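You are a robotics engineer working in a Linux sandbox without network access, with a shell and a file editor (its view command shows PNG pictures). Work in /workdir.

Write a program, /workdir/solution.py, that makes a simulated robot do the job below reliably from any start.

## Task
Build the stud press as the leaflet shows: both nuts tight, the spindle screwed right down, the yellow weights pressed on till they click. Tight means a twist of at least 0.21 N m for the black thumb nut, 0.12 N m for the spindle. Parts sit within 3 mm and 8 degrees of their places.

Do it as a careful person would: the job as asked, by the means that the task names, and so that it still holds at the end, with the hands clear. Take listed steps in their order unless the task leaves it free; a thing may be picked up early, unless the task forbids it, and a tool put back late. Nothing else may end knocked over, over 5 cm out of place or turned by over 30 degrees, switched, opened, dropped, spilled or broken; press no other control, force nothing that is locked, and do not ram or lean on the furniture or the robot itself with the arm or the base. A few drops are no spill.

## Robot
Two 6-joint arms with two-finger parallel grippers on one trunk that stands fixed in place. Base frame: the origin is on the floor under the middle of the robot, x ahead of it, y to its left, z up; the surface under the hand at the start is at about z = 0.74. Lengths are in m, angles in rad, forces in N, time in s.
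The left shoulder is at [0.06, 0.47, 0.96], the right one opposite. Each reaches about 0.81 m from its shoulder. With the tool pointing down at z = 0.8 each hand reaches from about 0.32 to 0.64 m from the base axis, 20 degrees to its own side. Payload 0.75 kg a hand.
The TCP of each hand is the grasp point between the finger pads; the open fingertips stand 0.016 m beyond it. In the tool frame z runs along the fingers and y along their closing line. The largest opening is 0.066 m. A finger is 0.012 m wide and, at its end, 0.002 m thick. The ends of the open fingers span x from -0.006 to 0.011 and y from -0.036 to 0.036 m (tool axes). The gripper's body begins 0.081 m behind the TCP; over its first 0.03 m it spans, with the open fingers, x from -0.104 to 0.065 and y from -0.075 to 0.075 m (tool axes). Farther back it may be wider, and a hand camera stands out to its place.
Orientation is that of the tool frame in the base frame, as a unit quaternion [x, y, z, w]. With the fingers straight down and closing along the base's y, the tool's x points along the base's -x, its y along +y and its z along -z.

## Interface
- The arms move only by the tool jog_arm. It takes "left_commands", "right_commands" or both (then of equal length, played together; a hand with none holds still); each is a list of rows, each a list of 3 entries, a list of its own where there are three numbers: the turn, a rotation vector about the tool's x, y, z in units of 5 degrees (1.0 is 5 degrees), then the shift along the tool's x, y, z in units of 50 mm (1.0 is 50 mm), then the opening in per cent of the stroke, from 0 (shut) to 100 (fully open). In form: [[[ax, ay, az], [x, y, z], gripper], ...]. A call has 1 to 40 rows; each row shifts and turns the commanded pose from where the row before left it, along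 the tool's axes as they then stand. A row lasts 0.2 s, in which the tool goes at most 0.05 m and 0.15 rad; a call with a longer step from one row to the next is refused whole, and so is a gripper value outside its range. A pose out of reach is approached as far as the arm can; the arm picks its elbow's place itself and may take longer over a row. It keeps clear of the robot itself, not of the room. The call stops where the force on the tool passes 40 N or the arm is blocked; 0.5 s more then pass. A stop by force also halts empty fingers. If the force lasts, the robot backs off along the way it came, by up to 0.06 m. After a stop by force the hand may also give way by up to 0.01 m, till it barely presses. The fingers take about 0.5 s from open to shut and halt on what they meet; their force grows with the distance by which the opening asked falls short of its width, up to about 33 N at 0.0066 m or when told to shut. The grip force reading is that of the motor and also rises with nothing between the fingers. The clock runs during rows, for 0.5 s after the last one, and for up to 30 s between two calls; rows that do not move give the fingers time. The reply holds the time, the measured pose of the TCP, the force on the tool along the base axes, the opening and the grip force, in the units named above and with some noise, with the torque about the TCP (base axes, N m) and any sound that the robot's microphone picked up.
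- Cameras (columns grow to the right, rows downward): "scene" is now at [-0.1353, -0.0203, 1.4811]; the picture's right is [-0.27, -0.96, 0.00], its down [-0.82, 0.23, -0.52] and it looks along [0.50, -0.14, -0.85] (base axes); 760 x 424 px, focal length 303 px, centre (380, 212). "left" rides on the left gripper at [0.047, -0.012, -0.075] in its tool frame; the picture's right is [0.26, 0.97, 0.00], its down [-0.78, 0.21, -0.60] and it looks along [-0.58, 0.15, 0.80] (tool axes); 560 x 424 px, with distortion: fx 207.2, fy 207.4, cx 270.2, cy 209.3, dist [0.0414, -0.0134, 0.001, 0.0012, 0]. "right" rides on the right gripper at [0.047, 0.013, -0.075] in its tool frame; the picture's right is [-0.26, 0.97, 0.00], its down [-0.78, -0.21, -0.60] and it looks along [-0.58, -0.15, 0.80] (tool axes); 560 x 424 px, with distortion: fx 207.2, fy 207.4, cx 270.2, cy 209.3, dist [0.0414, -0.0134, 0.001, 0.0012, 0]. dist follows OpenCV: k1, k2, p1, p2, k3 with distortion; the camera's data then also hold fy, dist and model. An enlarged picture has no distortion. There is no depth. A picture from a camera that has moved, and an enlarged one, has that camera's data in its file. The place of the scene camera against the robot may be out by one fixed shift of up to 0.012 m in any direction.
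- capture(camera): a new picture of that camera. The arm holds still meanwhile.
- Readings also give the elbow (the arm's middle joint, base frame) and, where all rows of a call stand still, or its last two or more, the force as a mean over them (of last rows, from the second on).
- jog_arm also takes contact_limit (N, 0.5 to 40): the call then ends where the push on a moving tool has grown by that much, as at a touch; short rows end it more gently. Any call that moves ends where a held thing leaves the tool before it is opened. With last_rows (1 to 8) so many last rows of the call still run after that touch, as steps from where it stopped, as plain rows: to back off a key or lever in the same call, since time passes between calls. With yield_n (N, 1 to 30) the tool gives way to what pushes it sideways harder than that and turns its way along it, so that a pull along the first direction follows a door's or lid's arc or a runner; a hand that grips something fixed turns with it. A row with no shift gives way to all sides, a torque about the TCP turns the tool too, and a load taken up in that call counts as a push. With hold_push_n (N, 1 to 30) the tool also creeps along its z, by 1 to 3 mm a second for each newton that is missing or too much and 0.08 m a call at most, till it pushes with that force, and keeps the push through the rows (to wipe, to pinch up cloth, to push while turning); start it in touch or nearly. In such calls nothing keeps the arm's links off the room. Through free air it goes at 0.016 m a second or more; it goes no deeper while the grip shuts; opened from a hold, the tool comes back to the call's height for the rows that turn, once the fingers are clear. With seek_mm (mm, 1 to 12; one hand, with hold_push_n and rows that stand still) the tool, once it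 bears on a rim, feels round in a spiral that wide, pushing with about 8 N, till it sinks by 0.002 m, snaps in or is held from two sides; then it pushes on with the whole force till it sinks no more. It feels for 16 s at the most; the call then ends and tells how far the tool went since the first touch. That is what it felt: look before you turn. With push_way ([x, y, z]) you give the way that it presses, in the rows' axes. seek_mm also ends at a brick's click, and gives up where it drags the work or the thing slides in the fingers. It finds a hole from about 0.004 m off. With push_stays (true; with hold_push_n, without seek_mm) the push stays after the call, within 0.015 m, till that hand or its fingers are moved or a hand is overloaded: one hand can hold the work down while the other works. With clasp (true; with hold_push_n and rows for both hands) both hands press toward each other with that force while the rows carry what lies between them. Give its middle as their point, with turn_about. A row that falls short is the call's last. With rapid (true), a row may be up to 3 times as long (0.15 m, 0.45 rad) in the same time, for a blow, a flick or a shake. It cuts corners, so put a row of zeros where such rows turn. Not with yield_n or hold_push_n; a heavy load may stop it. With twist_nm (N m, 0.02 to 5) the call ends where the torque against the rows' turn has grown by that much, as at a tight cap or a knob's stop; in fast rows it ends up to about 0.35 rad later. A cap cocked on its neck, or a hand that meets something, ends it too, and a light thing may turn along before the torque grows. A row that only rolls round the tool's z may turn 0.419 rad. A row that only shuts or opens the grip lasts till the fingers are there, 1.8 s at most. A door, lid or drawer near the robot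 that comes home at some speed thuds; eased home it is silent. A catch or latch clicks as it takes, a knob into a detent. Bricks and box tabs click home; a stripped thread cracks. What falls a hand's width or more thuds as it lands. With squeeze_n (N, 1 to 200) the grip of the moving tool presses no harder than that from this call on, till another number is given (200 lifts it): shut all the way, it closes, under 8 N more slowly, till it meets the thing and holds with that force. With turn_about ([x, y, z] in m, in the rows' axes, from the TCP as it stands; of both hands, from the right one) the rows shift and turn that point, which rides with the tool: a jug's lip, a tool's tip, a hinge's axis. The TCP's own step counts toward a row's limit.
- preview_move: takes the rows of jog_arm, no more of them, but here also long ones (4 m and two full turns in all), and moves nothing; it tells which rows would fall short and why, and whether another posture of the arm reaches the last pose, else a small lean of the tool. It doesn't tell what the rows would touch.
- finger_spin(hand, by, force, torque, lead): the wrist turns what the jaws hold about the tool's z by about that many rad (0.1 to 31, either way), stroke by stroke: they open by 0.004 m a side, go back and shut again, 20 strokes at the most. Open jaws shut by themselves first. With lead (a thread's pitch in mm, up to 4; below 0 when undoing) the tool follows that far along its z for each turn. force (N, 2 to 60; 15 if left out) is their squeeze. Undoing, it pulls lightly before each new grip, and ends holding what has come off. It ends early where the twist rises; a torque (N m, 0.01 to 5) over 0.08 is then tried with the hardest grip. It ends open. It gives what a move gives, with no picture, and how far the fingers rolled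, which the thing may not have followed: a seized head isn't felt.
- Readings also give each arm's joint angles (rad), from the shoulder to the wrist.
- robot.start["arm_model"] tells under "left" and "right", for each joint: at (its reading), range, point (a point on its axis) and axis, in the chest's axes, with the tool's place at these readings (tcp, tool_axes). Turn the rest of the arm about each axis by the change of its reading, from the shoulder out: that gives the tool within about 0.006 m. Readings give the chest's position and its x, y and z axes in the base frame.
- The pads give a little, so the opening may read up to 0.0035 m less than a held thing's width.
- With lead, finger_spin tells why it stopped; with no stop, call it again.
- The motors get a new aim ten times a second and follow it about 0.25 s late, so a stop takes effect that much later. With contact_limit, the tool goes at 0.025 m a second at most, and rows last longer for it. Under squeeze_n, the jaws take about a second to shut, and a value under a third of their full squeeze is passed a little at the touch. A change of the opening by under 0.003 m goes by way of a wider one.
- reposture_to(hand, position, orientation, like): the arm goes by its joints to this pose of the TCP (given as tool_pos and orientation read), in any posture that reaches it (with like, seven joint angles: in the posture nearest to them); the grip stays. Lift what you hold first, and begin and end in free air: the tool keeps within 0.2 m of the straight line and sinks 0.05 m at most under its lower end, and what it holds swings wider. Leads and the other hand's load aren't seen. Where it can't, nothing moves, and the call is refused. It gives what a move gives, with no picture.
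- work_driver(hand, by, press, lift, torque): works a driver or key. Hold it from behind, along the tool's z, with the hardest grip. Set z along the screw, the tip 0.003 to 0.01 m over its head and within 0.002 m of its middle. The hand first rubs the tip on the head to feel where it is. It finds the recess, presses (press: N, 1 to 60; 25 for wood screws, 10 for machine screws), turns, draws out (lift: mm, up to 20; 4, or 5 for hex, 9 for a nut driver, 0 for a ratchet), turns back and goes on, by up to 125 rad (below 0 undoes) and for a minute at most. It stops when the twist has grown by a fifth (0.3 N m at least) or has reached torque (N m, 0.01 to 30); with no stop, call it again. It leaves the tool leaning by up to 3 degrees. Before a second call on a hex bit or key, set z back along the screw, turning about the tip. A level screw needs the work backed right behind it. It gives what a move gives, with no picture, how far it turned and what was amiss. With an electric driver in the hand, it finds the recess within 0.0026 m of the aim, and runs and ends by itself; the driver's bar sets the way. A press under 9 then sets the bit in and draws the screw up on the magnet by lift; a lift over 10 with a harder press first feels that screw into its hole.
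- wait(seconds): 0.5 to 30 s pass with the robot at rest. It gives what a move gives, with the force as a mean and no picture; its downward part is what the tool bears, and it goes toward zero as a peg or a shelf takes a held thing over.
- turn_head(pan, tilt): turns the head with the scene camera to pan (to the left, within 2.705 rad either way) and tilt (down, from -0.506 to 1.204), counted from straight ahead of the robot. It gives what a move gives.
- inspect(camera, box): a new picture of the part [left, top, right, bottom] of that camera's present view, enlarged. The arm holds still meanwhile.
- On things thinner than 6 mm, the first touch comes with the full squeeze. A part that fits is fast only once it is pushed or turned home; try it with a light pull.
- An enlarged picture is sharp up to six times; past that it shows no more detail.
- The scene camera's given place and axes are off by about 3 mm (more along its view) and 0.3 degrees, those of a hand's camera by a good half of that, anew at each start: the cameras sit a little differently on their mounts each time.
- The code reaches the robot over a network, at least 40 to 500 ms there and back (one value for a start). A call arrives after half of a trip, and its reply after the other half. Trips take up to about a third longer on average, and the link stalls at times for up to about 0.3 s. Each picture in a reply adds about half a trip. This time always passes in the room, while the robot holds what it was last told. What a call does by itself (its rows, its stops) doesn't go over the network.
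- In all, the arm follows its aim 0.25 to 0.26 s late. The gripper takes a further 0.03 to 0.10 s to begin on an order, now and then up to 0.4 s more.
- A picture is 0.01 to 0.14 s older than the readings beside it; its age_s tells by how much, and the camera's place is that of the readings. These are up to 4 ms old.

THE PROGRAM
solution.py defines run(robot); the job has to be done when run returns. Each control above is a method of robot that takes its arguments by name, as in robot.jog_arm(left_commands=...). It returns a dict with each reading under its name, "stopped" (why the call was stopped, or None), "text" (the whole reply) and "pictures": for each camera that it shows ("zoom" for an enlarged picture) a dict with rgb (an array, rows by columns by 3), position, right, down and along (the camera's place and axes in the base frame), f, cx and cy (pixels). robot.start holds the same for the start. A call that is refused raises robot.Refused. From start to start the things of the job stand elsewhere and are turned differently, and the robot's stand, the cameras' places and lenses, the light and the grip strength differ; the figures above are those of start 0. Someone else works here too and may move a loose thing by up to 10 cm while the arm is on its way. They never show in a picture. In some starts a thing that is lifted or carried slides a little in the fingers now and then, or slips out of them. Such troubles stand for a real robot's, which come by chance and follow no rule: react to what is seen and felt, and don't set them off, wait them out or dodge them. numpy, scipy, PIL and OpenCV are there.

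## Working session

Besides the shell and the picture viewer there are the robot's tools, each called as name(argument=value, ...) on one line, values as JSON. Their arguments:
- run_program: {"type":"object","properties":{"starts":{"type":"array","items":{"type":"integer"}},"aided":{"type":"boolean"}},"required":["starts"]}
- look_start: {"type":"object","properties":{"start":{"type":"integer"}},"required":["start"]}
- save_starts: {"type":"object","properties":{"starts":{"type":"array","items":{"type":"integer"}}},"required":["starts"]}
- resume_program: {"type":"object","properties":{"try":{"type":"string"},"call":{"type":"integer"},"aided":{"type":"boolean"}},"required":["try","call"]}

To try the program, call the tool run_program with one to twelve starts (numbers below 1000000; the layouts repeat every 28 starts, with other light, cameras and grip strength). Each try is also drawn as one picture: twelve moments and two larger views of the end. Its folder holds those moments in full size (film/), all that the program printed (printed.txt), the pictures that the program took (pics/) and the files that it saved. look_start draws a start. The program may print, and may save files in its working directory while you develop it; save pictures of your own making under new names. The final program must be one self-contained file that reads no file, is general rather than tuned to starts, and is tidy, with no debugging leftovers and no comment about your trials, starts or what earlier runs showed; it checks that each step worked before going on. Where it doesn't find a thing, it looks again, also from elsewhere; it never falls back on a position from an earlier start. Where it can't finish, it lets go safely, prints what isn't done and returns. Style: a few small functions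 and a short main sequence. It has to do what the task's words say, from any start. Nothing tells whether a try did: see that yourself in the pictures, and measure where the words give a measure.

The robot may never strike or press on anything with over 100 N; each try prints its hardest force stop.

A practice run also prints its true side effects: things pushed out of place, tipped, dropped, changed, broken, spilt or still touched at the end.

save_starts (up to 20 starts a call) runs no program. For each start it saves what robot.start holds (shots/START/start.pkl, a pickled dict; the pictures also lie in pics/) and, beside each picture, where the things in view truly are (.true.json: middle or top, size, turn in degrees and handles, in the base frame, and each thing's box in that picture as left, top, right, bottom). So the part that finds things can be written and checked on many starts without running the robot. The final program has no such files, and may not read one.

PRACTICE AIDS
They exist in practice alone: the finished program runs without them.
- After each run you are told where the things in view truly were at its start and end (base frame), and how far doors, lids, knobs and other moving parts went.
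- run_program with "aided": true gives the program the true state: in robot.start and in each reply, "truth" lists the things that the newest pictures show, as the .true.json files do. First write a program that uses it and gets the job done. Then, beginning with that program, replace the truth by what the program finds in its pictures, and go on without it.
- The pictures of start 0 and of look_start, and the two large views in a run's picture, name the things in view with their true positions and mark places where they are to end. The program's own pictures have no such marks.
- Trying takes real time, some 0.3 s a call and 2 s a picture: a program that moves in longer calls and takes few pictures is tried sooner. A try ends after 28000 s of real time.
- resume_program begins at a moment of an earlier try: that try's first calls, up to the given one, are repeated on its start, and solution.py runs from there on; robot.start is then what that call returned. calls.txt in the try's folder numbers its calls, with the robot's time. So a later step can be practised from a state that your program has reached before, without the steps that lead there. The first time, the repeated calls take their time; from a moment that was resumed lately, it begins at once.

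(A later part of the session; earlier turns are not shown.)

```bash
cd /workdir; cat src/k_fit.py
```

```text
# ---------------------------------------------------------------- fitting the parts

class Step:
    """A part's seat on its base and, over that seat (mm), the rims to pass, its thread's start and its free drop."""

    def __init__(self, kind, base, seat, gates, thread=0, drop=0):
        self.kind, self.base, self.seat = kind, base, pose(np.array(seat) * MM)
        self.gates, self.thread, self.drop = np.array(gates) * MM, thread * MM, drop * MM

    def place(self, cell):
        return cell.the(self.base).T @ self.seat

    def part(self, cell):
        return next((thing for thing in cell.built if thing.fitted is self), None)


def on_posts(kind, height, gates, **more):
    return [Step(kind, "bed", (side * POST, 0, height), gates, **more) for side in SIDES]


STEPS = [Step("anvil", "bed", (0, 0, 10.5), [11]),
         Step("fence", "bed", (0, PIN_ROW, DECK), [12], drop=3),
         *on_posts("spring", DECK, [132.5, 99.5], drop=28),
         *on_posts("bush", 66.5, [87.5, 54.5], drop=3),
         Step("ram plate", "bed", (0, 0, 71), [83, 50, 12.5], drop=5),
         Step("punch", "ram plate", (0, 0, -18), [30], drop=12),
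         Step("cross bar", "bed", (0, 0, SHOULDER), [33]),
         *on_posts("washer", 135, [19], drop=3),
         *on_posts("nut", 139.5, [14.5], thread=7.7),
         Step("spindle", "cross bar", (0, 0, -16), [32], thread=28),
         *[Step("weight", "spindle", (side * ARM_PIN, 0, 71), [11.5]) for side in SIDES]]
ABOVE = 0.012
WIDE = {"ram plate", "cross bar"}


def leaving(cell, arm, thing, grip, width, step, limit=np.inf):
    """The cost of fitting a part that is held so, and how it is then turned and how far it drops."""
    place = step.place(cell)

    def cost_of(option, limit):
        turn, drop = option
        penalty = drop / 0.012 + 6 * (step.kind == "spindle" and abs(turn[1, 0]) > 0.1)
        height = step.thread + drop
        return penalty + leave(cell, arm, grip, width, raised(place @ turn, height), step.gates[0] + ABOVE - height, [thing], limit - penalty)

    drops = np.linspace(0, step.drop, 1 + min(4, int(step.drop / (2 * MM))))
    ways = sorted(turns(step.kind, np.eye(4), step.kind == "spindle"), key=lambda turn: abs(turn[1, 0]) > 0.1)
    return easiest([(turn, drop) for drop in drops for turn in ways], cost_of, limit)


def takers(cell, step, thing):
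    """The arms and holds that can fit the step's part, with the cost of that, the easiest first."""
    found = [(arm, hold, leaving(cell, arm, thing, hold.grip, hold.width, step)[0])
             for hold in holds(step.kind) if abs(hold.angle) < 55 * DEG and not hold.awkward for arm in cell.arms]
    return sorted([taker for taker in found if taker[2] < np.inf], key=lambda taker: taker[2])


def fetch(cell, step):
    """Gets the step's part into a hand that can fit it, by way of other spots on the bench if need be."""
    for _ in range(6):
        loose = [thing for thing in cell.all(step.kind) if not thing.fitted]
        loose = [thing for thing in loose if norm(difference(thing.T, step.place(cell))[:2]) < 8 * MM] or loose
        if not loose:
            raise Trouble(f"no {step.kind} is to be seen")
        able = takers(cell, step, loose[0])
        if not able:
            raise Trouble(f"neither hand can bring the {step.kind} to its place")
        found = easiest([(arm, thing, hold, cost) for arm, hold, cost in able for thing in loose],
                        lambda option, limit: option[3] + approach(cell, *option[:3], limit - option[3])[0], able[0][2] + 12)[1]
        if found and not lying_on(cell, [found[1]]):
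            pick(cell, *found[:3])
            return found[0]
        shift(cell, loose, able)
    raise Trouble(f"the {step.kind} can't be brought into a good grip")


def sight(cell, arm, step):
    """Looks at the load and at what it goes onto, and corrects the poses of both."""
    view = check_load(cell, arm)
    wide = step.kind in WIDE
    close = arm.zoom(view, carry(step.place(cell), EZ * step.gates[0] + EX * POST * MM * wide * np.sign(step.place(cell)[:3, 0] @ -arm.tool[:3, 0])), 0.02)
    frame, base = [cell.bed] + [thing for thing in cell.built if thing.kind in FLAT], cell.the(step.base)
    for things, spread in [(frame, spreads(1.5, 0, 0, 1))] + [([base], spreads(0.7, 0, 0, 1))] * (base is not cell.bed):
        hiding = [(other.shape, other.T) for other in cell.besides(*things)] + [(arm.load.shape, carried(arm))]
        T, quality = refit(Group(things), things[0].T, [view, close], spread, hiding)
        if quality > 0.25:
            cell.relocate(things[0], T)
        elif things is frame:
            cell.bed.doubted = True
            raise Trouble("the bed isn't where it was")


def height_over(arm, place):
    return carried(arm)[2, 3] - place[2, 3]


def peck(arm, place, gate):
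    """Lines the load up just over a rim and lowers it lightly; says whether it went past."""
    if abs(height_over(arm, place) - gate) > 8 * MM:
        arm.move(tool_for(arm, raised(place, gate + 4 * MM)), stride=0.008, still=1)
    arm.settle(tool_for(arm, raised(place, gate + 2 * MM)), 0.5, 1.2, 1)
    for depth in (1.5, 4, 6.5):
        arm.nudge(tool_for(arm, raised(place, gate - depth * MM)), spreads(0.8, 1, 2, 2).diagonal(), free=False)
        if height_over(arm, place) < gate - 2.8 * MM:
            return True
    return False


def pass_gate(cell, arm, step, turn, gate, spiral):
    """Tries a few times to get the load past a rim, feeling round by spiral after the first."""
    for attempt in range(4):
        place = step.place(cell) @ turn
        if height_over(arm, place) < gate - 2.8 * MM or peck(arm, pose(ring(spiral, 3)[attempt - 1] * (attempt > 0)) @ place, gate):
            return True
        arm.move(tool_for(arm, raised(place, gate + 5 * MM)), free=False)
        check_load(cell, arm) if step.kind in WIDE else sight(cell, arm, step)
    return False


def come_over(cell, arm, step):
    """Brings the load over its place; gives its turn there and the height at which it is to be let go.

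    A wide load hides the posts, and is first held to one side of them.
    """
    for _ in range(3):
        held = arm.load_pose
        found = leaving(cell, arm, arm.load, inverse(held), arm.hold.width, step)[1]
        if not found:
            raise Trouble(f"the {step.kind} sits badly in the fingers")
        over = tool_for(arm, raised(step.place(cell) @ found[0], step.gates[0] + ABOVE))
        asides = [arm.drawn_in(raised(over @ pose(EY * side * 0.035), 0.01)) for side in (arm.side, -arm.side)]
        travel(cell, arm, max(asides, key=lambda T: abs(difference(T, over)[:3] @ over[:3, 1]).round(2)) if step.kind in WIDE else over)
        sight(cell, arm, step)
        if (abs(difference(arm.load_pose, held)) < spreads(5, 5, 5, 5).diagonal()).all():
            break
    if step.kind in WIDE:
        arm.move(tool_for(arm, raised(step.place(cell) @ found[0], step.gates[0] + ABOVE)), stride=0.015, still=1)
    return found[0], step.thread + found[1]


def push_home(arm, step, place, height):
    """Lowers the load to a height over its place, pushing as need be; a weight must be heard to snap on."""
    arm.move(tool_for(arm, raised(place, height - 3 * MM * (height <= step.thread))), stride=0.008, still=2, free=False)
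    for force in (3, 6, 10, None):
        if arm.snapped if step.kind == "weight" else height_over(arm, place) < height + 2.2 * MM:
            return
        if not (force and holding(arm)):
            raise Trouble(f"the {step.kind} doesn't go home")
        arm.push(force)


def install(cell, step):
    """Fetches the step's part, lowers it onto its seat or thread, lets go and measures where it is."""
    arm = fetch(cell, step)
    arm.snapped = False
    for spiral in np.array([0, 0.8, -1.2]) * MM:
        turn, height = come_over(cell, arm, step)
        if all(pass_gate(cell, arm, step, turn, gate, spiral) for gate in step.gates):
            break
    else:
        raise Trouble(f"the {step.kind} doesn't go on")
    push_home(arm, step, step.place(cell) @ turn, height)
    thing = release(cell, arm)
    thing.T = raised(step.place(cell) @ turn, step.thread)
    if not measure(cell, arm, thing, spreads(0.8, 3, 1.5, 2 * (thing.kind not in ROUND))) and step.kind != "weight":
        thing.doubted = True
        raise Trouble(f"the {step.kind} isn't to be seen in its place")
    return thing


def seated(cell, step, thing):
    x, y, z = difference(thing.T, step.place(cell))[:3]
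    return np.hypot(x, y) < 3 * MM and -5 * MM < z < step.thread + 3 * MM and lean(thing.T) < 6 * DEG


def put_on(cell, step):
    """Gets the step's part onto its seat or thread, unless it sits there already."""
    there = [thing for thing in cell.loose if thing.kind == step.kind != "weight" and seated(cell, step, thing)]
    thing = there[0] if there else install(cell, step)
    if not seated(cell, step, thing):
        raise Trouble(f"the {step.kind} doesn't sit right")
    place = step.place(cell)
    thing.T, thing.fitted = upright(*thing.T[:2, 3], np.clip(thing.T[2, 3], place[2, 3], place[2, 3] + step.thread), heading(thing.T)), step
```

```bash
cd /workdir; cat src/i_grip.py src/m_main.py
```

```text
# ---------------------------------------------------------------- picking up and setting down

PINCH = pose(np.array([3.5, 0, TIP - 3]) * MM)
PINCHES = {  # where the fingers may pinch each part: its width and the height (mm), and what else Hold takes
    "anvil": [(24, 18)], "spring": [(26, 34)], "bush": [(20, 11)], "ram plate": [(37.7, 6.5)], "punch": [(22, 39)],
    "cross bar": [(31.8, 7.5)], "washer": [(22, 3.2)], "nut": [(27.6, 7.5)], "weight": [(29.8, 9.5)],
    "fence": [(18, 8, x, (0, 0, 0), skew) for x in (0, 28, -28) for skew in (0, 20, -20, 40, -40)],
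    "spindle": [(21.5, 63), *[(12, height, 0, (0, 0, 90)) for height in (38, 31, 24)],
                *[(7.5, 67.2, a * 26, (b * 90, 0, 0)) for a in SIDES for b in SIDES]]}
HOVER = 0.05
BACK = pose(-EZ * HOVER)


class Hold:
    """A way to hold a part; grip is the tool's pose in the part's axes.

    The hand is leant by angle and turned by turn (degrees). With a skew it comes in askew, and
    the part swings into line as the fingers close.
    """

    def __init__(self, kind, angle, width, height, x=0, turn=(0, 0, 0), skew=0):
        self.angle, self.awkward = angle, abs(skew) / 10 + abs(x) / 10
        self.width, self.opening = width * MM, (width + 13 + abs(skew) * 0.9) * MM
        on_axis = pose(EX * PINCH[0, 3] * (kind in THREADED and not angle))
        spot = pose((x * MM, 0, height * MM), rot(np.array(turn) * DEG))
        self.grip, self.entry = (spot @ pointing_down((0, 0, 0), yaw) @ turned(EY, angle) @ inverse(PINCH) @ on_axis
                                 for yaw in (0, skew * DEG))


@lru_cache(maxsize=None)
def holds(kind):
    """The holds that keep the hand clear of the part itself, the straightest first."""
    found = [Hold(kind, angle, *pinch) for angle in sorted(np.arange(-16, 17) * 7.5 * DEG, key=abs) for pinch in PINCHES[kind]]
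    return [hold for hold in found
            if clearance(hand_shape(round(hold.opening / MM)), hold.entry, SHAPES[kind], np.eye(4)) > 2.5 * MM]


def turns(kind, T, free=False):
    """T, and T turned about the part's axis in the ways that make no difference."""
    return [T @ turned(EZ, angle) for angle in np.arange(0, 360, 15 if free or kind in ROUND else 180) * DEG]


def approach(cell, arm, thing, hold, limit=np.inf, ignore=()):
    """The cost of taking the thing so, and the tool's pose for it."""
    def cost_of(T, limit):
        penalty = hold.awkward + (np.arccos(np.clip(-T[2, 2], -1, 1)) / (25 * DEG)) ** 2 + (T[2, 1] / 0.4) ** 2
        return penalty + strain(cell, arm, T, hold.opening, -HOVER * T[:3, 2], [thing, *ignore], limit - penalty)

    poses = [T @ hold.entry for T in turns(thing.kind, thing.T)]
    return easiest([T for T in poses if abs(T[2, 1]) < 0.5], cost_of, limit)


def measure(cell, arm, thing, spread):
    """Looks at a thing with the hand's camera and corrects its pose; says whether it is there."""
    view, others = arm.look(cell.bench), cell.besides(thing)
    close = arm.zoom(view, thing.middle, thing.shape.radius + abs(spread[:3]).max())
    T, quality = refit(thing.shape, thing.T, [view, close], spread, [(other.shape, other.T) for other in others])
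    share, free = coverage(thing.kind, T, view, others)
    if quality < (0.28 if share > 0.3 * free - 0.05 else 0.43):
        return False
    cell.relocate(thing, T)
    return True


def expect(cell, arm, thing, spread):
    thing.doubted = not measure(cell, arm, thing, spread)
    if thing.doubted:
        raise Trouble(f"the {thing.kind} isn't where it was")


def pick(cell, arm, thing, hold):
    """Comes over a thing, looks again on the way down, grips it and lifts it."""
    arm.opening = hold.opening
    for _ in range(3):
        T, planned = approach(cell, arm, thing, hold)[1], thing.T
        if T is None:
            raise Trouble(f"the {thing.kind} can't be taken as planned")
        grip = inverse(thing.T) @ T
        travel(cell, arm, T @ BACK)
        expect(cell, arm, thing, slack(thing.kind, thing.T, 5))
        if norm(difference(thing.T @ grip, T)[:3]) < 5 * MM and norm(difference(thing.T, planned)[3:]) < 8 * DEG:
            break
    arm.settle(thing.T @ grip @ BACK, 3, 8, 3, 2)
    arm.move(thing.T @ grip, stride=0.015, still=1)
    expect(cell, arm, thing, slack(thing.kind, thing.T, 1.5))
    arm.settle(thing.T @ grip, 0.8, 1 if thing.kind == "washer" else 1.5, 1.3)
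    arm.grip(0)
    arm.stand(2)
    if not -4.5 * MM < arm.gap - hold.width < 2 * MM:
        raise Trouble(f"the fingers missed the {thing.kind}")
    thing.T = thing.T @ grip @ inverse(hold.grip)
    measure(cell, arm, thing, spreads(1.5 + hold.awkward, 0.4, 1.5, 3 * (thing.kind not in ROUND)))
    cell.things.remove(thing)
    arm.load, arm.load_pose, arm.hold = thing, inverse(arm.tool) @ thing.T, hold
    arm.move(arm.drawn_in(raised(arm.tool, 0.045)), stride=0.012)


def holding(arm):
    if arm.load and arm.gap < arm.hold.width - 6 * MM:
        arm.load = None
    return arm.load


def check_load(cell, arm):
    """Looks at the held part and corrects its pose in the fingers; gives the picture."""
    thing = holding(arm)
    if not thing:
        raise Trouble("the part slipped out of the fingers")
    view, T = arm.look(cell.bench), carried(arm)
    views = [view, arm.zoom(view, carry(T, thing.shape.middle), thing.shape.radius)]
    axes, lever = arm.tool[:3, :3].T, T[:3, 3] - carry(arm.tool, PINCH[:3, 3])
    spread = np.column_stack([np.r_[axis * size * MM, 0, 0, 0] for axis, size in zip(axes, (2, 0.3, 2))]
                             + [np.r_[np.cross(axis, lever), axis] * size * DEG for axis, size in zip(axes, (0.7, 4, 0.7))])
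    arm.load_pose = inverse(arm.tool) @ refit(thing.shape, T, views, spread)[0]
    return view


def tool_for(arm, T):
    """The tool's pose that puts its load at T."""
    return T @ inverse(arm.load_pose)


def carried(arm):
    return arm.tool @ arm.load_pose


def draw_back(arm, opening):
    arm.grip(opening)
    arm.stand(1)
    arm.move(arm.drawn_in(arm.tool @ BACK), stride=0.012)


def release(cell, arm):
    thing = arm.load
    thing.T, arm.load = carried(arm), None
    cell.things.append(thing)
    draw_back(arm, arm.gap + 9 * MM)
    return thing


def leave(cell, arm, grip, width, place, rise, ignore, limit):
    """The cost of bringing a part down to a place from rise above it, and of drawing back from it."""
    T, gap = place @ grip, width + 8 * MM
    cost = strain(cell, arm, T, gap, EZ * rise, ignore, limit)
    return cost if T[2, 2] < -0.99 or cost >= limit else max(cost, strain(cell, arm, T, gap, -HOVER * T[:3, 2], ignore, limit))


def reach_of(arm, points):
    return np.linalg.norm((points - arm.points[1])[..., :2], axis=-1)


def ways_to_lie(arm):
    """The poses on z = 0 in which the load may be left: upright, or on its side with the fingers level."""
    kind, side = arm.load.kind, unit(arm.load_pose[0, :3] * (1, 1, 0))
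    rolls = (0, 180) if kind == "spindle" else np.arctan2(*side[:2]) / DEG + np.array([0, 180])
    return [resting(kind)] * (kind != "spindle") + [resting(kind, 90, roll) for roll in rolls if kind not in FLAT]


def free_spot(cell, arm, takers, keep_out):
    """Where to leave the load: clear of the things keep_out if it may be, and so that one of the takers (arm, hold, cost) can take it."""
    thing, grip = arm.load, inverse(arm.load_pose)
    spots = np.mgrid[0.24:0.62:0.02, -0.54:0.55:0.02, BENCH:1].reshape(3, -1).T

    def near(other, margin):
        return other.shape.distances(carry(inverse(other.T), spots + EZ * 4 * MM)) < margin

    spots = spots[(inset(cell.table, spots) > 0.04) & ~np.any([near(other, 0.03) for other in cell.things], 0)]
    costs = (np.linalg.norm(spots - carried(arm)[:3, 3], axis=1) / 0.4 + sum(near(other, 0.03) for other in keep_out)
             + sum(((reach_of(user, spots) - 0.4) / 0.15) ** 2 for user in {arm, *[taker[0] for taker in takers[:1]]}))

    def cost_of(option, limit):
        cost, place = option
        cost += 3 * (lean(place) > 1) + (np.arccos(np.clip(-(place @ grip)[2, 2], -1, 1)) / (35 * DEG)) ** 2
        if cost >= limit or inset(cell.table, carry(place, thing.shape.corners)).min() < 0.012:
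            return np.inf
        room = min(clearance(thing.shape, place, other.shape, other.T) for other in cell.things)
        if room < 0.01:
            return np.inf
        cost += (FAR - room) / 0.005 + 8 * sum(clearance(thing.shape, place, other.shape, other.T) < 0.02 for other in keep_out)
        cost += leave(cell, arm, grip, arm.hold.width, place, HOVER, (), limit - cost)
        if takers and cost < limit:
            there = Thing(thing.kind, place)
            cost += easiest(takers, lambda taker, most: taker[2] + approach(cell, taker[0], there, taker[1], most - taker[2])[0], limit - cost)[0]
        return cost

    found = easiest([(costs[k], upright(*spots[k], yaw) @ rest) for k in peaks(100 - costs, spots, 0.025, 100)
                     for rest in ways_to_lie(arm) for yaw in np.arange(0, 360, 30) * DEG], cost_of)[1]
    if not found:
        raise Trouble(f"there is no free spot for the {thing.kind}")
    return found[1]


def set_down(cell, arm, takers=(), keep_out=()):
    """Leaves the load on a free spot of the bench."""
    check_load(cell, arm)
    thing, place = arm.load, free_spot(cell, arm, takers, keep_out)
    travel(cell, arm, tool_for(arm, raised(place, 0.03)))
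    check_load(cell, arm)
    arm.move(tool_for(arm, raised(place, 0.005)), stride=0.01, still=1)
    arm.settle(tool_for(arm, raised(place, 0.003)), 3, 1.5, 1, 3)
    arm.move(raised(arm.tool, place[2, 3] - carried(arm)[2, 3] - 1 * MM), still=1, free=False)
    release(cell, arm)
    thing.T = pose(np.r_[thing.T[:2, 3], place[2, 3]], place[:3, :3])
    expect(cell, arm, thing, slack(thing.kind, thing.T, 4))


def lying_on(cell, things):
    """The loose parts that rest on any of these things."""
    return [other for other in cell.loose if any(
        thing.kind in FLAT and other.middle[2] > thing.middle[2] + 8 * MM
        and clearance(other.shape, other.T, thing.shape, thing.T) < 2 * MM for thing in things)]


def handiest(cell, things, ignore=()):
    """The least cost of taking one of these parts, and the arm, the part and the hold for it."""
    options = [(arm, thing, hold) for thing in things for hold in holds(thing.kind) for arm in cell.arms]
    return easiest(options, lambda option, limit: approach(cell, *option, limit, ignore)[0])


def in_the_way(cell, things):
    """The loose parts that keep a hand from taking one of these, and the room that the hand needs."""
    found = handiest(cell, things, cell.loose)[1]
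    if not found:
        raise Trouble(f"neither hand can take the {things[0].kind}")
    T, hand = approach(cell, *found, ignore=cell.loose)[1], hand_shape(round(found[2].opening / MM))
    room = [Thing("obstacle", U, hand) for U in (T, T @ BACK)]
    return [other for other in cell.loose if other is not found[1]
            and min(clearance(hand, part.T, other.shape, other.T) for part in room) < 8 * MM], room


def shift(cell, things, takers=(), keep_out=()):
    """Moves the handiest of these parts to a better spot on the bench, or first a part that is in its way."""
    if lying_on(cell, things):
        things, takers = lying_on(cell, things), ()
    cost, found = handiest(cell, things)
    if cost > CRAMPED:
        blocking, room = in_the_way(cell, things)
        other = handiest(cell, blocking)[1]
        if other:
            found, takers, keep_out = other, (), [*keep_out, *room]
    if not found:
        raise Trouble(f"neither hand can take the {things[0].kind}")
    pick(cell, *found)
    set_down(cell, found[0], takers, keep_out)


# ---------------------------------------------------------------- the job

def free_hand(cell, arm):
    """Sets down what the hand holds, or else opens it and draws it back."""
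    arm.stand()
    if holding(arm):
        set_down(cell, arm)
    elif not parked(arm):
        draw_back(arm, min(max(arm.opening, arm.gap + 12 * MM, 0.03), STROKE))


def let_go(cell, arm):
    """Lowers a load for which no spot was found until it touches something, and lets it go."""
    if holding(arm):
        bottom = carry(carried(arm), arm.load.shape.corners)[:, 2].min()
        arm.move(raised(arm.tool, BENCH - bottom), free=False, contact_limit=8)
        release(cell, arm)


def clear_hands(cell):
    """Leaves both hands empty and clear of the work."""
    for action, arm in itertools.product((free_hand, let_go, park), cell.arms):
        try:
            action(cell, arm)
        except Exception as trouble:
            print(f"The {arm.name} hand is in trouble: {trouble}")


def persist(cell, action, *arguments):
    """Does an action; where it goes wrong, clears the hands, looks at the bench anew and tries again."""
    for attempt in range(7):
        try:
            if attempt:
                clear_hands(cell)
            if attempt and cell.table:
                survey(cell)
            action(cell, *arguments)
            return True
        except Exception as trouble:
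            print(f"That didn't work: {trouble}")
    return False


def do_step(cell, step):
    if not cell.built:
        draw_bed_near(cell)
    if not step.part(cell):
        put_on(cell, step)
    if step.kind in THREADED:
        screw_down(cell, step.part(cell))


def run(robot):
    cell, steps = Cell(robot), list(STEPS)
    if persist(cell, learn_bench) and persist(cell, survey):
        while steps and persist(cell, do_step, steps[0]):
            steps.pop(0)
    clear_hands(cell)
    print("Not done: " + ", ".join(step.kind for step in steps) if steps else "The press is built.")
```

```bash
cd /workdir; cat src/e_arm.py src/l_screw.py
```

```text
# ---------------------------------------------------------------- the arms

JOINTS = [0, 1, 3, 4, 5, 6]
DEAD_BAND = np.array([5.6, 15.3, 11, 3.4, 4.2, 6.2]) * 1e-3
SAG = np.array([0, -17, -12, 0, 1.5, 0]) * 1e-3
SAG_RANGE = np.array([3, 10, 9, 5, 5, 4]) * 1e-3
STROKE = 0.066


class Arm:
    """One arm: its kinematics, their calibration, and moves that allow for the joints' friction."""

    def __init__(self, robot, name):
        self.robot, self.name, self.side = robot, name, 1 if name == "left" else -1
        model, chest = robot.start["arm_model"][name], np.array(robot.start["chest position"])
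        self.rest, self.limits = (np.array(model[k])[JOINTS] for k in ("at", "range"))
        self.axes = unit(np.array(model["axis"])[JOINTS])
        self.points = np.array(model["point"])[JOINTS] + chest
        self.rest_tool = pose(model["tcp"] + chest, square_axes(model["tool_axes"]))
        self.read_mount = inverse(self.rest_tool) @ View(robot.start["pictures"][name]).T
        self.mount, self.offsets, self.fix = self.read_mount, np.zeros(6), np.eye(4)
        self.sag, self.opening, self.bench_tone = SAG, STROKE, None
        self.load, self.load_pose, self.hold, self.snapped = None, None, None, False
        self.note(robot.start)
        self.command, self.lost = self.q + SAG, np.ones(6, bool)

    def chain(self, q):
        """The tool pose at the joint angles q, with each joint's axis and a point on it."""
        R, t, axes, points = np.eye(3), np.zeros(3), np.empty((6, 3)), np.empty((6, 3))
        for k in range(6):
            axes[k], points[k] = R @ self.axes[k], R @ self.points[k] + t
            R = R @ rot(self.axes[k] * (q[k] - self.rest[k]))
            t = points[k] - R @ self.points[k]
        return pose(t, R) @ self.rest_tool, axes, points

    def jacobian(self, q):
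        T, axes, points = self.chain(q)
        return T, np.vstack([np.cross(axes, T[:3, 3] - points).T, axes.T])

    def tool_at(self, q):
        return self.fix @ self.chain(q + self.offsets)[0]

    @property
    def tool(self):
        return self.tool_at(self.q)

    def joints_for(self, T, q, passing=False):
        """The readings near q that put the tool at T, or None if it is out of reach. In passing, the wrist may fall short."""
        if self.stretch(T) > (0.999 if passing else 0.993):
            return None
        T = inverse(self.fix) @ T
        for _ in range(25):
            now, J = self.jacobian(q + self.offsets)
            step = np.linalg.solve(J.T @ J + 1e-6 * np.eye(6), J.T @ difference(T, now))
            q = q + step / max(1, abs(step).max() / 0.5)
            if abs(step).max() < 2e-4:
                q[5] = q[5].clip(-2.98, 2.98) if passing else wrapped(q[5])
                inside = q.clip(self.limits[:, 0] + 0.06, self.limits[:, 1] - 0.06)
                return inside if abs(inside - q).max() <= 0.4 * passing and q[4] > 0.2 else None
        return None

    def posture(self, T):
        """The readings that put the tool at T in the arm's usual posture, or None."""
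        q, out = np.array([0, 0.5, 1.1, 0, 1.4, 0]), self.outreach(T)
        if self.stretch(T) > 0.993 or norm(out[:2]) < 0.17:
            return None
        for k, now in ((0, lambda U: self.outreach(U)), (5, lambda U: U[:3, 0])):
            U, axes, _ = self.chain(q)
            q[k] = np.arctan2(np.cross(now(U), now(T)) @ axes[k], np.cross(now(U), axes[k]) @ np.cross(now(T), axes[k]))
        return self.joints_for(T, q)

    def outreach(self, T):
        """From the shoulder to the wrist, with the tool at T."""
        return carry(inverse(self.fix) @ T @ inverse(self.rest_tool), self.points[4]) - self.points[1]

    def stretch(self, T):
        return norm(self.outreach(T)) / self.span

    def drawn_in(self, T):
        """T, moved toward the shoulder as far as it takes to reach it."""
        out = self.outreach(T)
        excess = norm(out[:2]) - np.sqrt((0.975 * self.span) ** 2 - out[2] ** 2)
        return pose(T[:3, 3] - unit(out * (1, 1, 0)) * max(excess, 0), T[:3, :3])

    def bodies(self, q, gap):
        """The shapes of hand, forearm and load, with their poses."""
        T, (_, _, points) = self.tool_at(q), self.chain(q + self.offsets)
        along = unit(points[3] - points[4])
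        across = unit(np.cross(EZ, along))
        found = [(hand_shape(round(gap / MM), 3), T), (FOREARM, pose(points[4], np.column_stack([across, np.cross(along, across), along])))]
        return found + ([(self.load.shape, T @ self.load_pose)] if self.load else [])

    @property
    def span(self):
        return norm(self.points[2] - self.points[1]) + norm(self.points[4] - self.points[2])

    def wound(self, q=None):
        """How far the wrist is rolled in the direction that screws things down."""
        return -self.side * (self.q if q is None else q)[5]

    def joints_behind(self, T, q, turn_noise):
        """Joint readings q, sharpened by the tool pose T that was read with them."""
        now, J = self.jacobian(q)
        weights = np.r_[[1 / 6e-5] * 3, [1 / turn_noise] * 3][:, None] ** 2
        return q + np.linalg.solve(J.T @ (weights * J) + np.eye(6) / 6e-4 ** 2,
                                   (weights * J).T @ difference(T, now))

    def note(self, reply):
        self.reply = reply
        read = pose(self.read("tool_pos"), from_quaternion(self.read("orientation")))
        self.q = self.joints_behind(read, self.read("joint angles")[JOINTS], 7e-4)
        self.gap = float(self.read("finger_gap"))
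        return reply

    def read(self, what):
        return np.array(self.reply[f"{self.name}_{what}"])

    def play(self, rows, **options):
        """Runs rows (turn, shift); says whether they ran to their end."""
        percent = float(np.clip(100 * self.opening / STROKE, 0, 100))
        rows = [[list(turn / (5 * DEG)), list(shift / 0.05), percent] for turn, shift in rows]
        stopped = self.note(self.robot.jog_arm(**{self.name + "_commands": rows}, **options))["stopped"]
        self.snapped |= any(sound in self.reply["text"].partition("heard")[2] for sound in ("snap", "click"))
        if stopped or "hold_push_n" in options or "out of reach" in self.reply["text"]:
            self.command, self.lost = self.q + self.sag, np.ones(6, bool)
        return not stopped

    def stand(self, count=1, **options):
        return self.play([(np.zeros(3), np.zeros(3))] * count, **options)

    def push(self, force):
        return self.stand(10, hold_push_n=force, push_way=list(-self.tool[2, :3]))

    def roll(self, by, rate=0.4, **options):
        count = int(abs(by) / rate) + 1
        self.command = self.command - np.eye(6)[5] * self.side * by
        return self.play([(EZ * by / count, np.zeros(3))] * count, **options)

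    def follow(self, path, still=0, free=True, **options):
        """Goes through the joint readings in path, leading each joint by its dead band. Free moves teach the sag."""
        rows, aim, way, mark, turning = [], self.chain(self.command)[0], np.zeros(6), self.q, self.q
        for q in path:
            now = np.where(abs(q - mark) > 6e-4, np.sign(q - mark), way)
            way, mark, turning = now, np.where(abs(q - mark) > 6e-4, q, mark), np.where(now == way, turning, mark)
            self.command = q + self.sag + 0.88 * way * DEAD_BAND
            step = difference(self.chain(self.command)[0], aim)
            count = int(max(norm(step[:3]) / 0.049, norm(step[3:]) / 0.149)) + 1
            for _ in range(count):
                rows.append((aim[:3, :3].T @ step[3:] / count, aim[:3, :3].T @ step[:3] / count))
                aim = nudged(aim, step / count)
        rows += [(np.zeros(3), np.zeros(3))] * still
        if not all(self.play(rows[begin:begin + 40], **options) for begin in range(0, len(rows), 40)):
            return False
        if free:
            lag, slid = self.command - self.sag - self.q, way * (self.q - turning) > 1.5e-3
            slid |= (way == 0) & (abs(self.q - turning) > 3e-3)
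            miss = lag - np.where(slid, np.sign(self.q - turning) * DEAD_BAND, lag.clip(-DEAD_BAND, DEAD_BAND))
            miss *= np.where(self.lost, 1, 0.25 if len(path) < 3 else 0.6)
            sag = np.where(self.lost, self.sag, (self.sag + miss).clip(SAG - SAG_RANGE, SAG + SAG_RANGE))
            self.command, self.sag, self.lost = self.command - miss + sag - self.sag, sag, self.lost & ~slid
        return True

    def line(self, goal, q=None, stride=0.03, end=None):
        """Joint readings for a straight move of the tool from q to goal, or None."""
        q = self.q if q is None else q
        end = self.joints_for(goal, q) if end is None else end
        if end is None:
            return None
        start, first, path = self.tool_at(q)[:3, 3], q, []
        count = int(max(norm(goal[:3, 3] - start) / stride, abs(end - q)[[0, 3, 5]].max() / 0.11,
                        norm(difference(goal, self.tool_at(q))[3:]) / 0.11)) + 1
        for part in np.arange(1, count) / count:
            between = first + part * (end - first)
            q = self.joints_for(pose(start + part * (goal[:3, 3] - start), self.tool_at(between)[:3, :3]), between, True)
            path.append(between if q is None else q)
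        return path + [end]

    def move(self, goal, stride=0.03, **options):
        path = self.line(goal, stride=stride)
        if path is None:
            raise Trouble(f"the {self.name} hand can't reach there")
        return self.follow(path, **options)

    def nudge(self, goal, scale, **options):
        """A short move to goal, give or take scale, with as few joints as may be: those at rest don't waver."""
        error, J = difference(goal, self.tool) / scale, self.jacobian(self.q)[1] / scale[:, None]
        for joints in ([1], [3, 5], [1, 3, 5], [3, 4, 5], [1, 3, 4, 5], [0, 1, 3, 4, 5]):
            step = np.zeros(6)
            step[joints] = np.linalg.lstsq(J[:, joints], error, rcond=None)[0]
            if norm(error - J @ step) < 0.9:
                return self.follow([self.q + step], **options)
        return self.move(goal, **options)

    def settle(self, goal, across, along, turn, tries=8):
        """Corrects until the tool is at goal, within so many mm across and up, and degrees."""
        scale = spreads(across, along, turn, turn).diagonal()
        for _ in range(tries):
            error = difference(goal, self.tool) / scale
            if max(norm(error[:2]), abs(error[2]), norm(error[3:])) < 1:
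                return True
            self.nudge(goal, scale)
        return False

    def grip(self, opening, **options):
        self.opening = opening
        return self.stand(**options)

    @property
    def shape(self):
        return hand_shape(round(self.gap / MM))

    def mask(self, view):
        for finger in self.shape.solids[:4]:
            pixels = view.project(carry(view.T @ inverse(self.mount), np.vstack(finger.edge_points)))
            cv2.fillConvexPoly(view.blocked, cv2.convexHull(pixels.round().astype(np.int32)), 1)
        view.blocked = cv2.dilate(view.blocked, np.ones((int(view.focal[0] / 80) * 2 + 3,) * 2, np.uint8))
        return view

    def snap(self):
        """A picture of the hand camera, posed by the calibrated arm."""
        view = View(self.robot.capture(camera=self.name)["pictures"][self.name])
        self.q = self.joints_behind(view.T @ inverse(self.read_mount), self.q, 1e-4)
        view.T = self.chain(self.q + self.offsets)[0] @ self.mount
        if self.bench_tone is not None:
            view.bench_tone = self.bench_tone
        return self.mask(view)

    def look(self, bench):
        """A picture of the hand camera, posed by the bench's grain, which also corrects the tool's pose."""
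        view = self.snap()
        expected = view.T
        if not bench.locate(view, [5]):
            view.T = self.fix @ expected
        self.fix = view.T @ inverse(expected)
        return view

    def zoom(self, view, point, radius):
        """An enlarged picture round a point, taken from where view was."""
        half = np.clip(radius * view.focal[0] / norm(point - view.eye) * 1.2, 36, 150) * np.array([4 / 3, 1])
        middle = np.clip(view.project(point), half, view.size - half)
        box = [int(v) for v in np.r_[middle - half, middle + half]]
        close = View(self.robot.inspect(camera=self.name, box=box)["pictures"]["zoom"])
        close.T = view.T
        return self.mask(close)


# ---------------------------------------------------------------- screwing down

ROLL, LIFT = 2.9, 0.02
TWISTS = {"nut": (0.3, 0.3, 0.3, 0.27, 0.27, 0.27, 0.25, 0.25), "spindle": (0.17,) * 5}


def stroke_start(arm, thing):
    """The readings at which the hand grips a threaded part from above with the most roll ahead of it."""
    postures = [arm.posture(T @ holds(thing.kind)[0].grip) for T in turns(thing.kind, thing.T)]
    found = min((q for q in postures if q is not None and arm.wound(q) > -ROLL), key=arm.wound, default=None)
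    if found is None:
        raise Trouble(f"the {arm.name} hand can't turn the {thing.kind}")
    return found


def height_of(cell, arm, thing):
    """Measures a threaded part; gives its height over its seat."""
    if not measure(cell, arm, thing, spreads(1, 3, 0, 8 * (thing.kind not in ROUND))):
        if thing.T[2, 3] > thing.fitted.place(cell)[2, 3] + thing.fitted.thread - 2 * MM:
            thing.fitted, thing.doubted = None, True
        raise Trouble(f"the {thing.kind} isn't where it was")
    return thing.T[2, 3] - thing.fitted.place(cell)[2, 3]


def stroke(arm, thing, most, rate, twist, **options):
    """From just above, grips a threaded part, turns it on and lets go; says whether that twist was reached."""
    hold, start = holds(thing.kind)[0], stroke_start(arm, thing)
    arm.roll(arm.wound(start) - arm.wound())
    arm.settle(raised(arm.tool_at(start), LIFT - 2 * MM), 2.5, 5, 3, 2)
    arm.move(arm.tool_at(start), stride=0.008)
    arm.settle(arm.tool_at(start), 1, 1.8, 1.5, 4)
    arm.grip(0)
    arm.stand(1)
    if abs(arm.gap - hold.width) > 4 * MM:
        raise Trouble(f"the fingers missed the {thing.kind}")
    before = arm.tool
    arm.roll(min(most, ROLL - arm.wound()), rate, twist_nm=twist, **options)
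    reached = "torque" in (arm.reply["stopped"] or "")
    thing.T = raised(thing.T, arm.tool[2, 3] - before[2, 3]) @ turned(EZ, heading(arm.tool) - heading(before))
    arm.grip(hold.opening)
    arm.move(arm.drawn_in(raised(arm.tool, LIFT)), stride=0.01)
    return reached


def run_down(cell, arm, thing):
    """Turns a threaded part in long strokes until it meets its seat."""
    height = height_of(cell, arm, thing)
    for _ in range(16):
        push = {"hold_push_n": 3} if height > thing.fitted.thread - 1.5 * MM else {}
        met = stroke(arm, thing, 2 * ROLL if thing.kind in ROUND else np.pi, 0.3, 0.1, **push)
        height = height_of(cell, arm, thing)
        if met and height < 3 * MM:
            return
    raise Trouble(f"the {thing.kind} doesn't screw down")


def tighten(cell, arm, thing):
    """Short, slow strokes until the twist has been felt twice."""
    felt = 0
    for twist in TWISTS[thing.kind]:
        felt += stroke(arm, thing, 0.45, 0.05, twist)
        height_of(cell, arm, thing)
        if felt == 2:
            return
    raise Trouble(f"the {thing.kind} doesn't get tight")


def line_up(cell, arm, spindle):
    """Tightens the spindle a little more if that brings its handle into line with the cross bar."""
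    for _ in range(2):
        short = wrapped(heading(spindle.T) - heading(cell.bed.T), np.pi)
        if 3 * DEG < short < 25 * DEG:
            stroke(arm, spindle, short + 0.08, 0.05, 0.33)
            height_of(cell, arm, spindle)


def screw_down(cell, thing):
    hold = holds(thing.kind)[0]
    arm = min(cell.arms, key=lambda arm: arm.stretch(raised(thing.T @ hold.grip, LIFT)))
    arm.opening = hold.opening
    travel(cell, arm, raised(arm.tool_at(stroke_start(arm, thing)), LIFT))
    run_down(cell, arm, thing)
    tighten(cell, arm, thing)
    if thing.kind == "spindle":
        line_up(cell, arm, thing)
    thing.T = upright(*thing.fitted.place(cell)[:3, 3], heading(thing.T))
```

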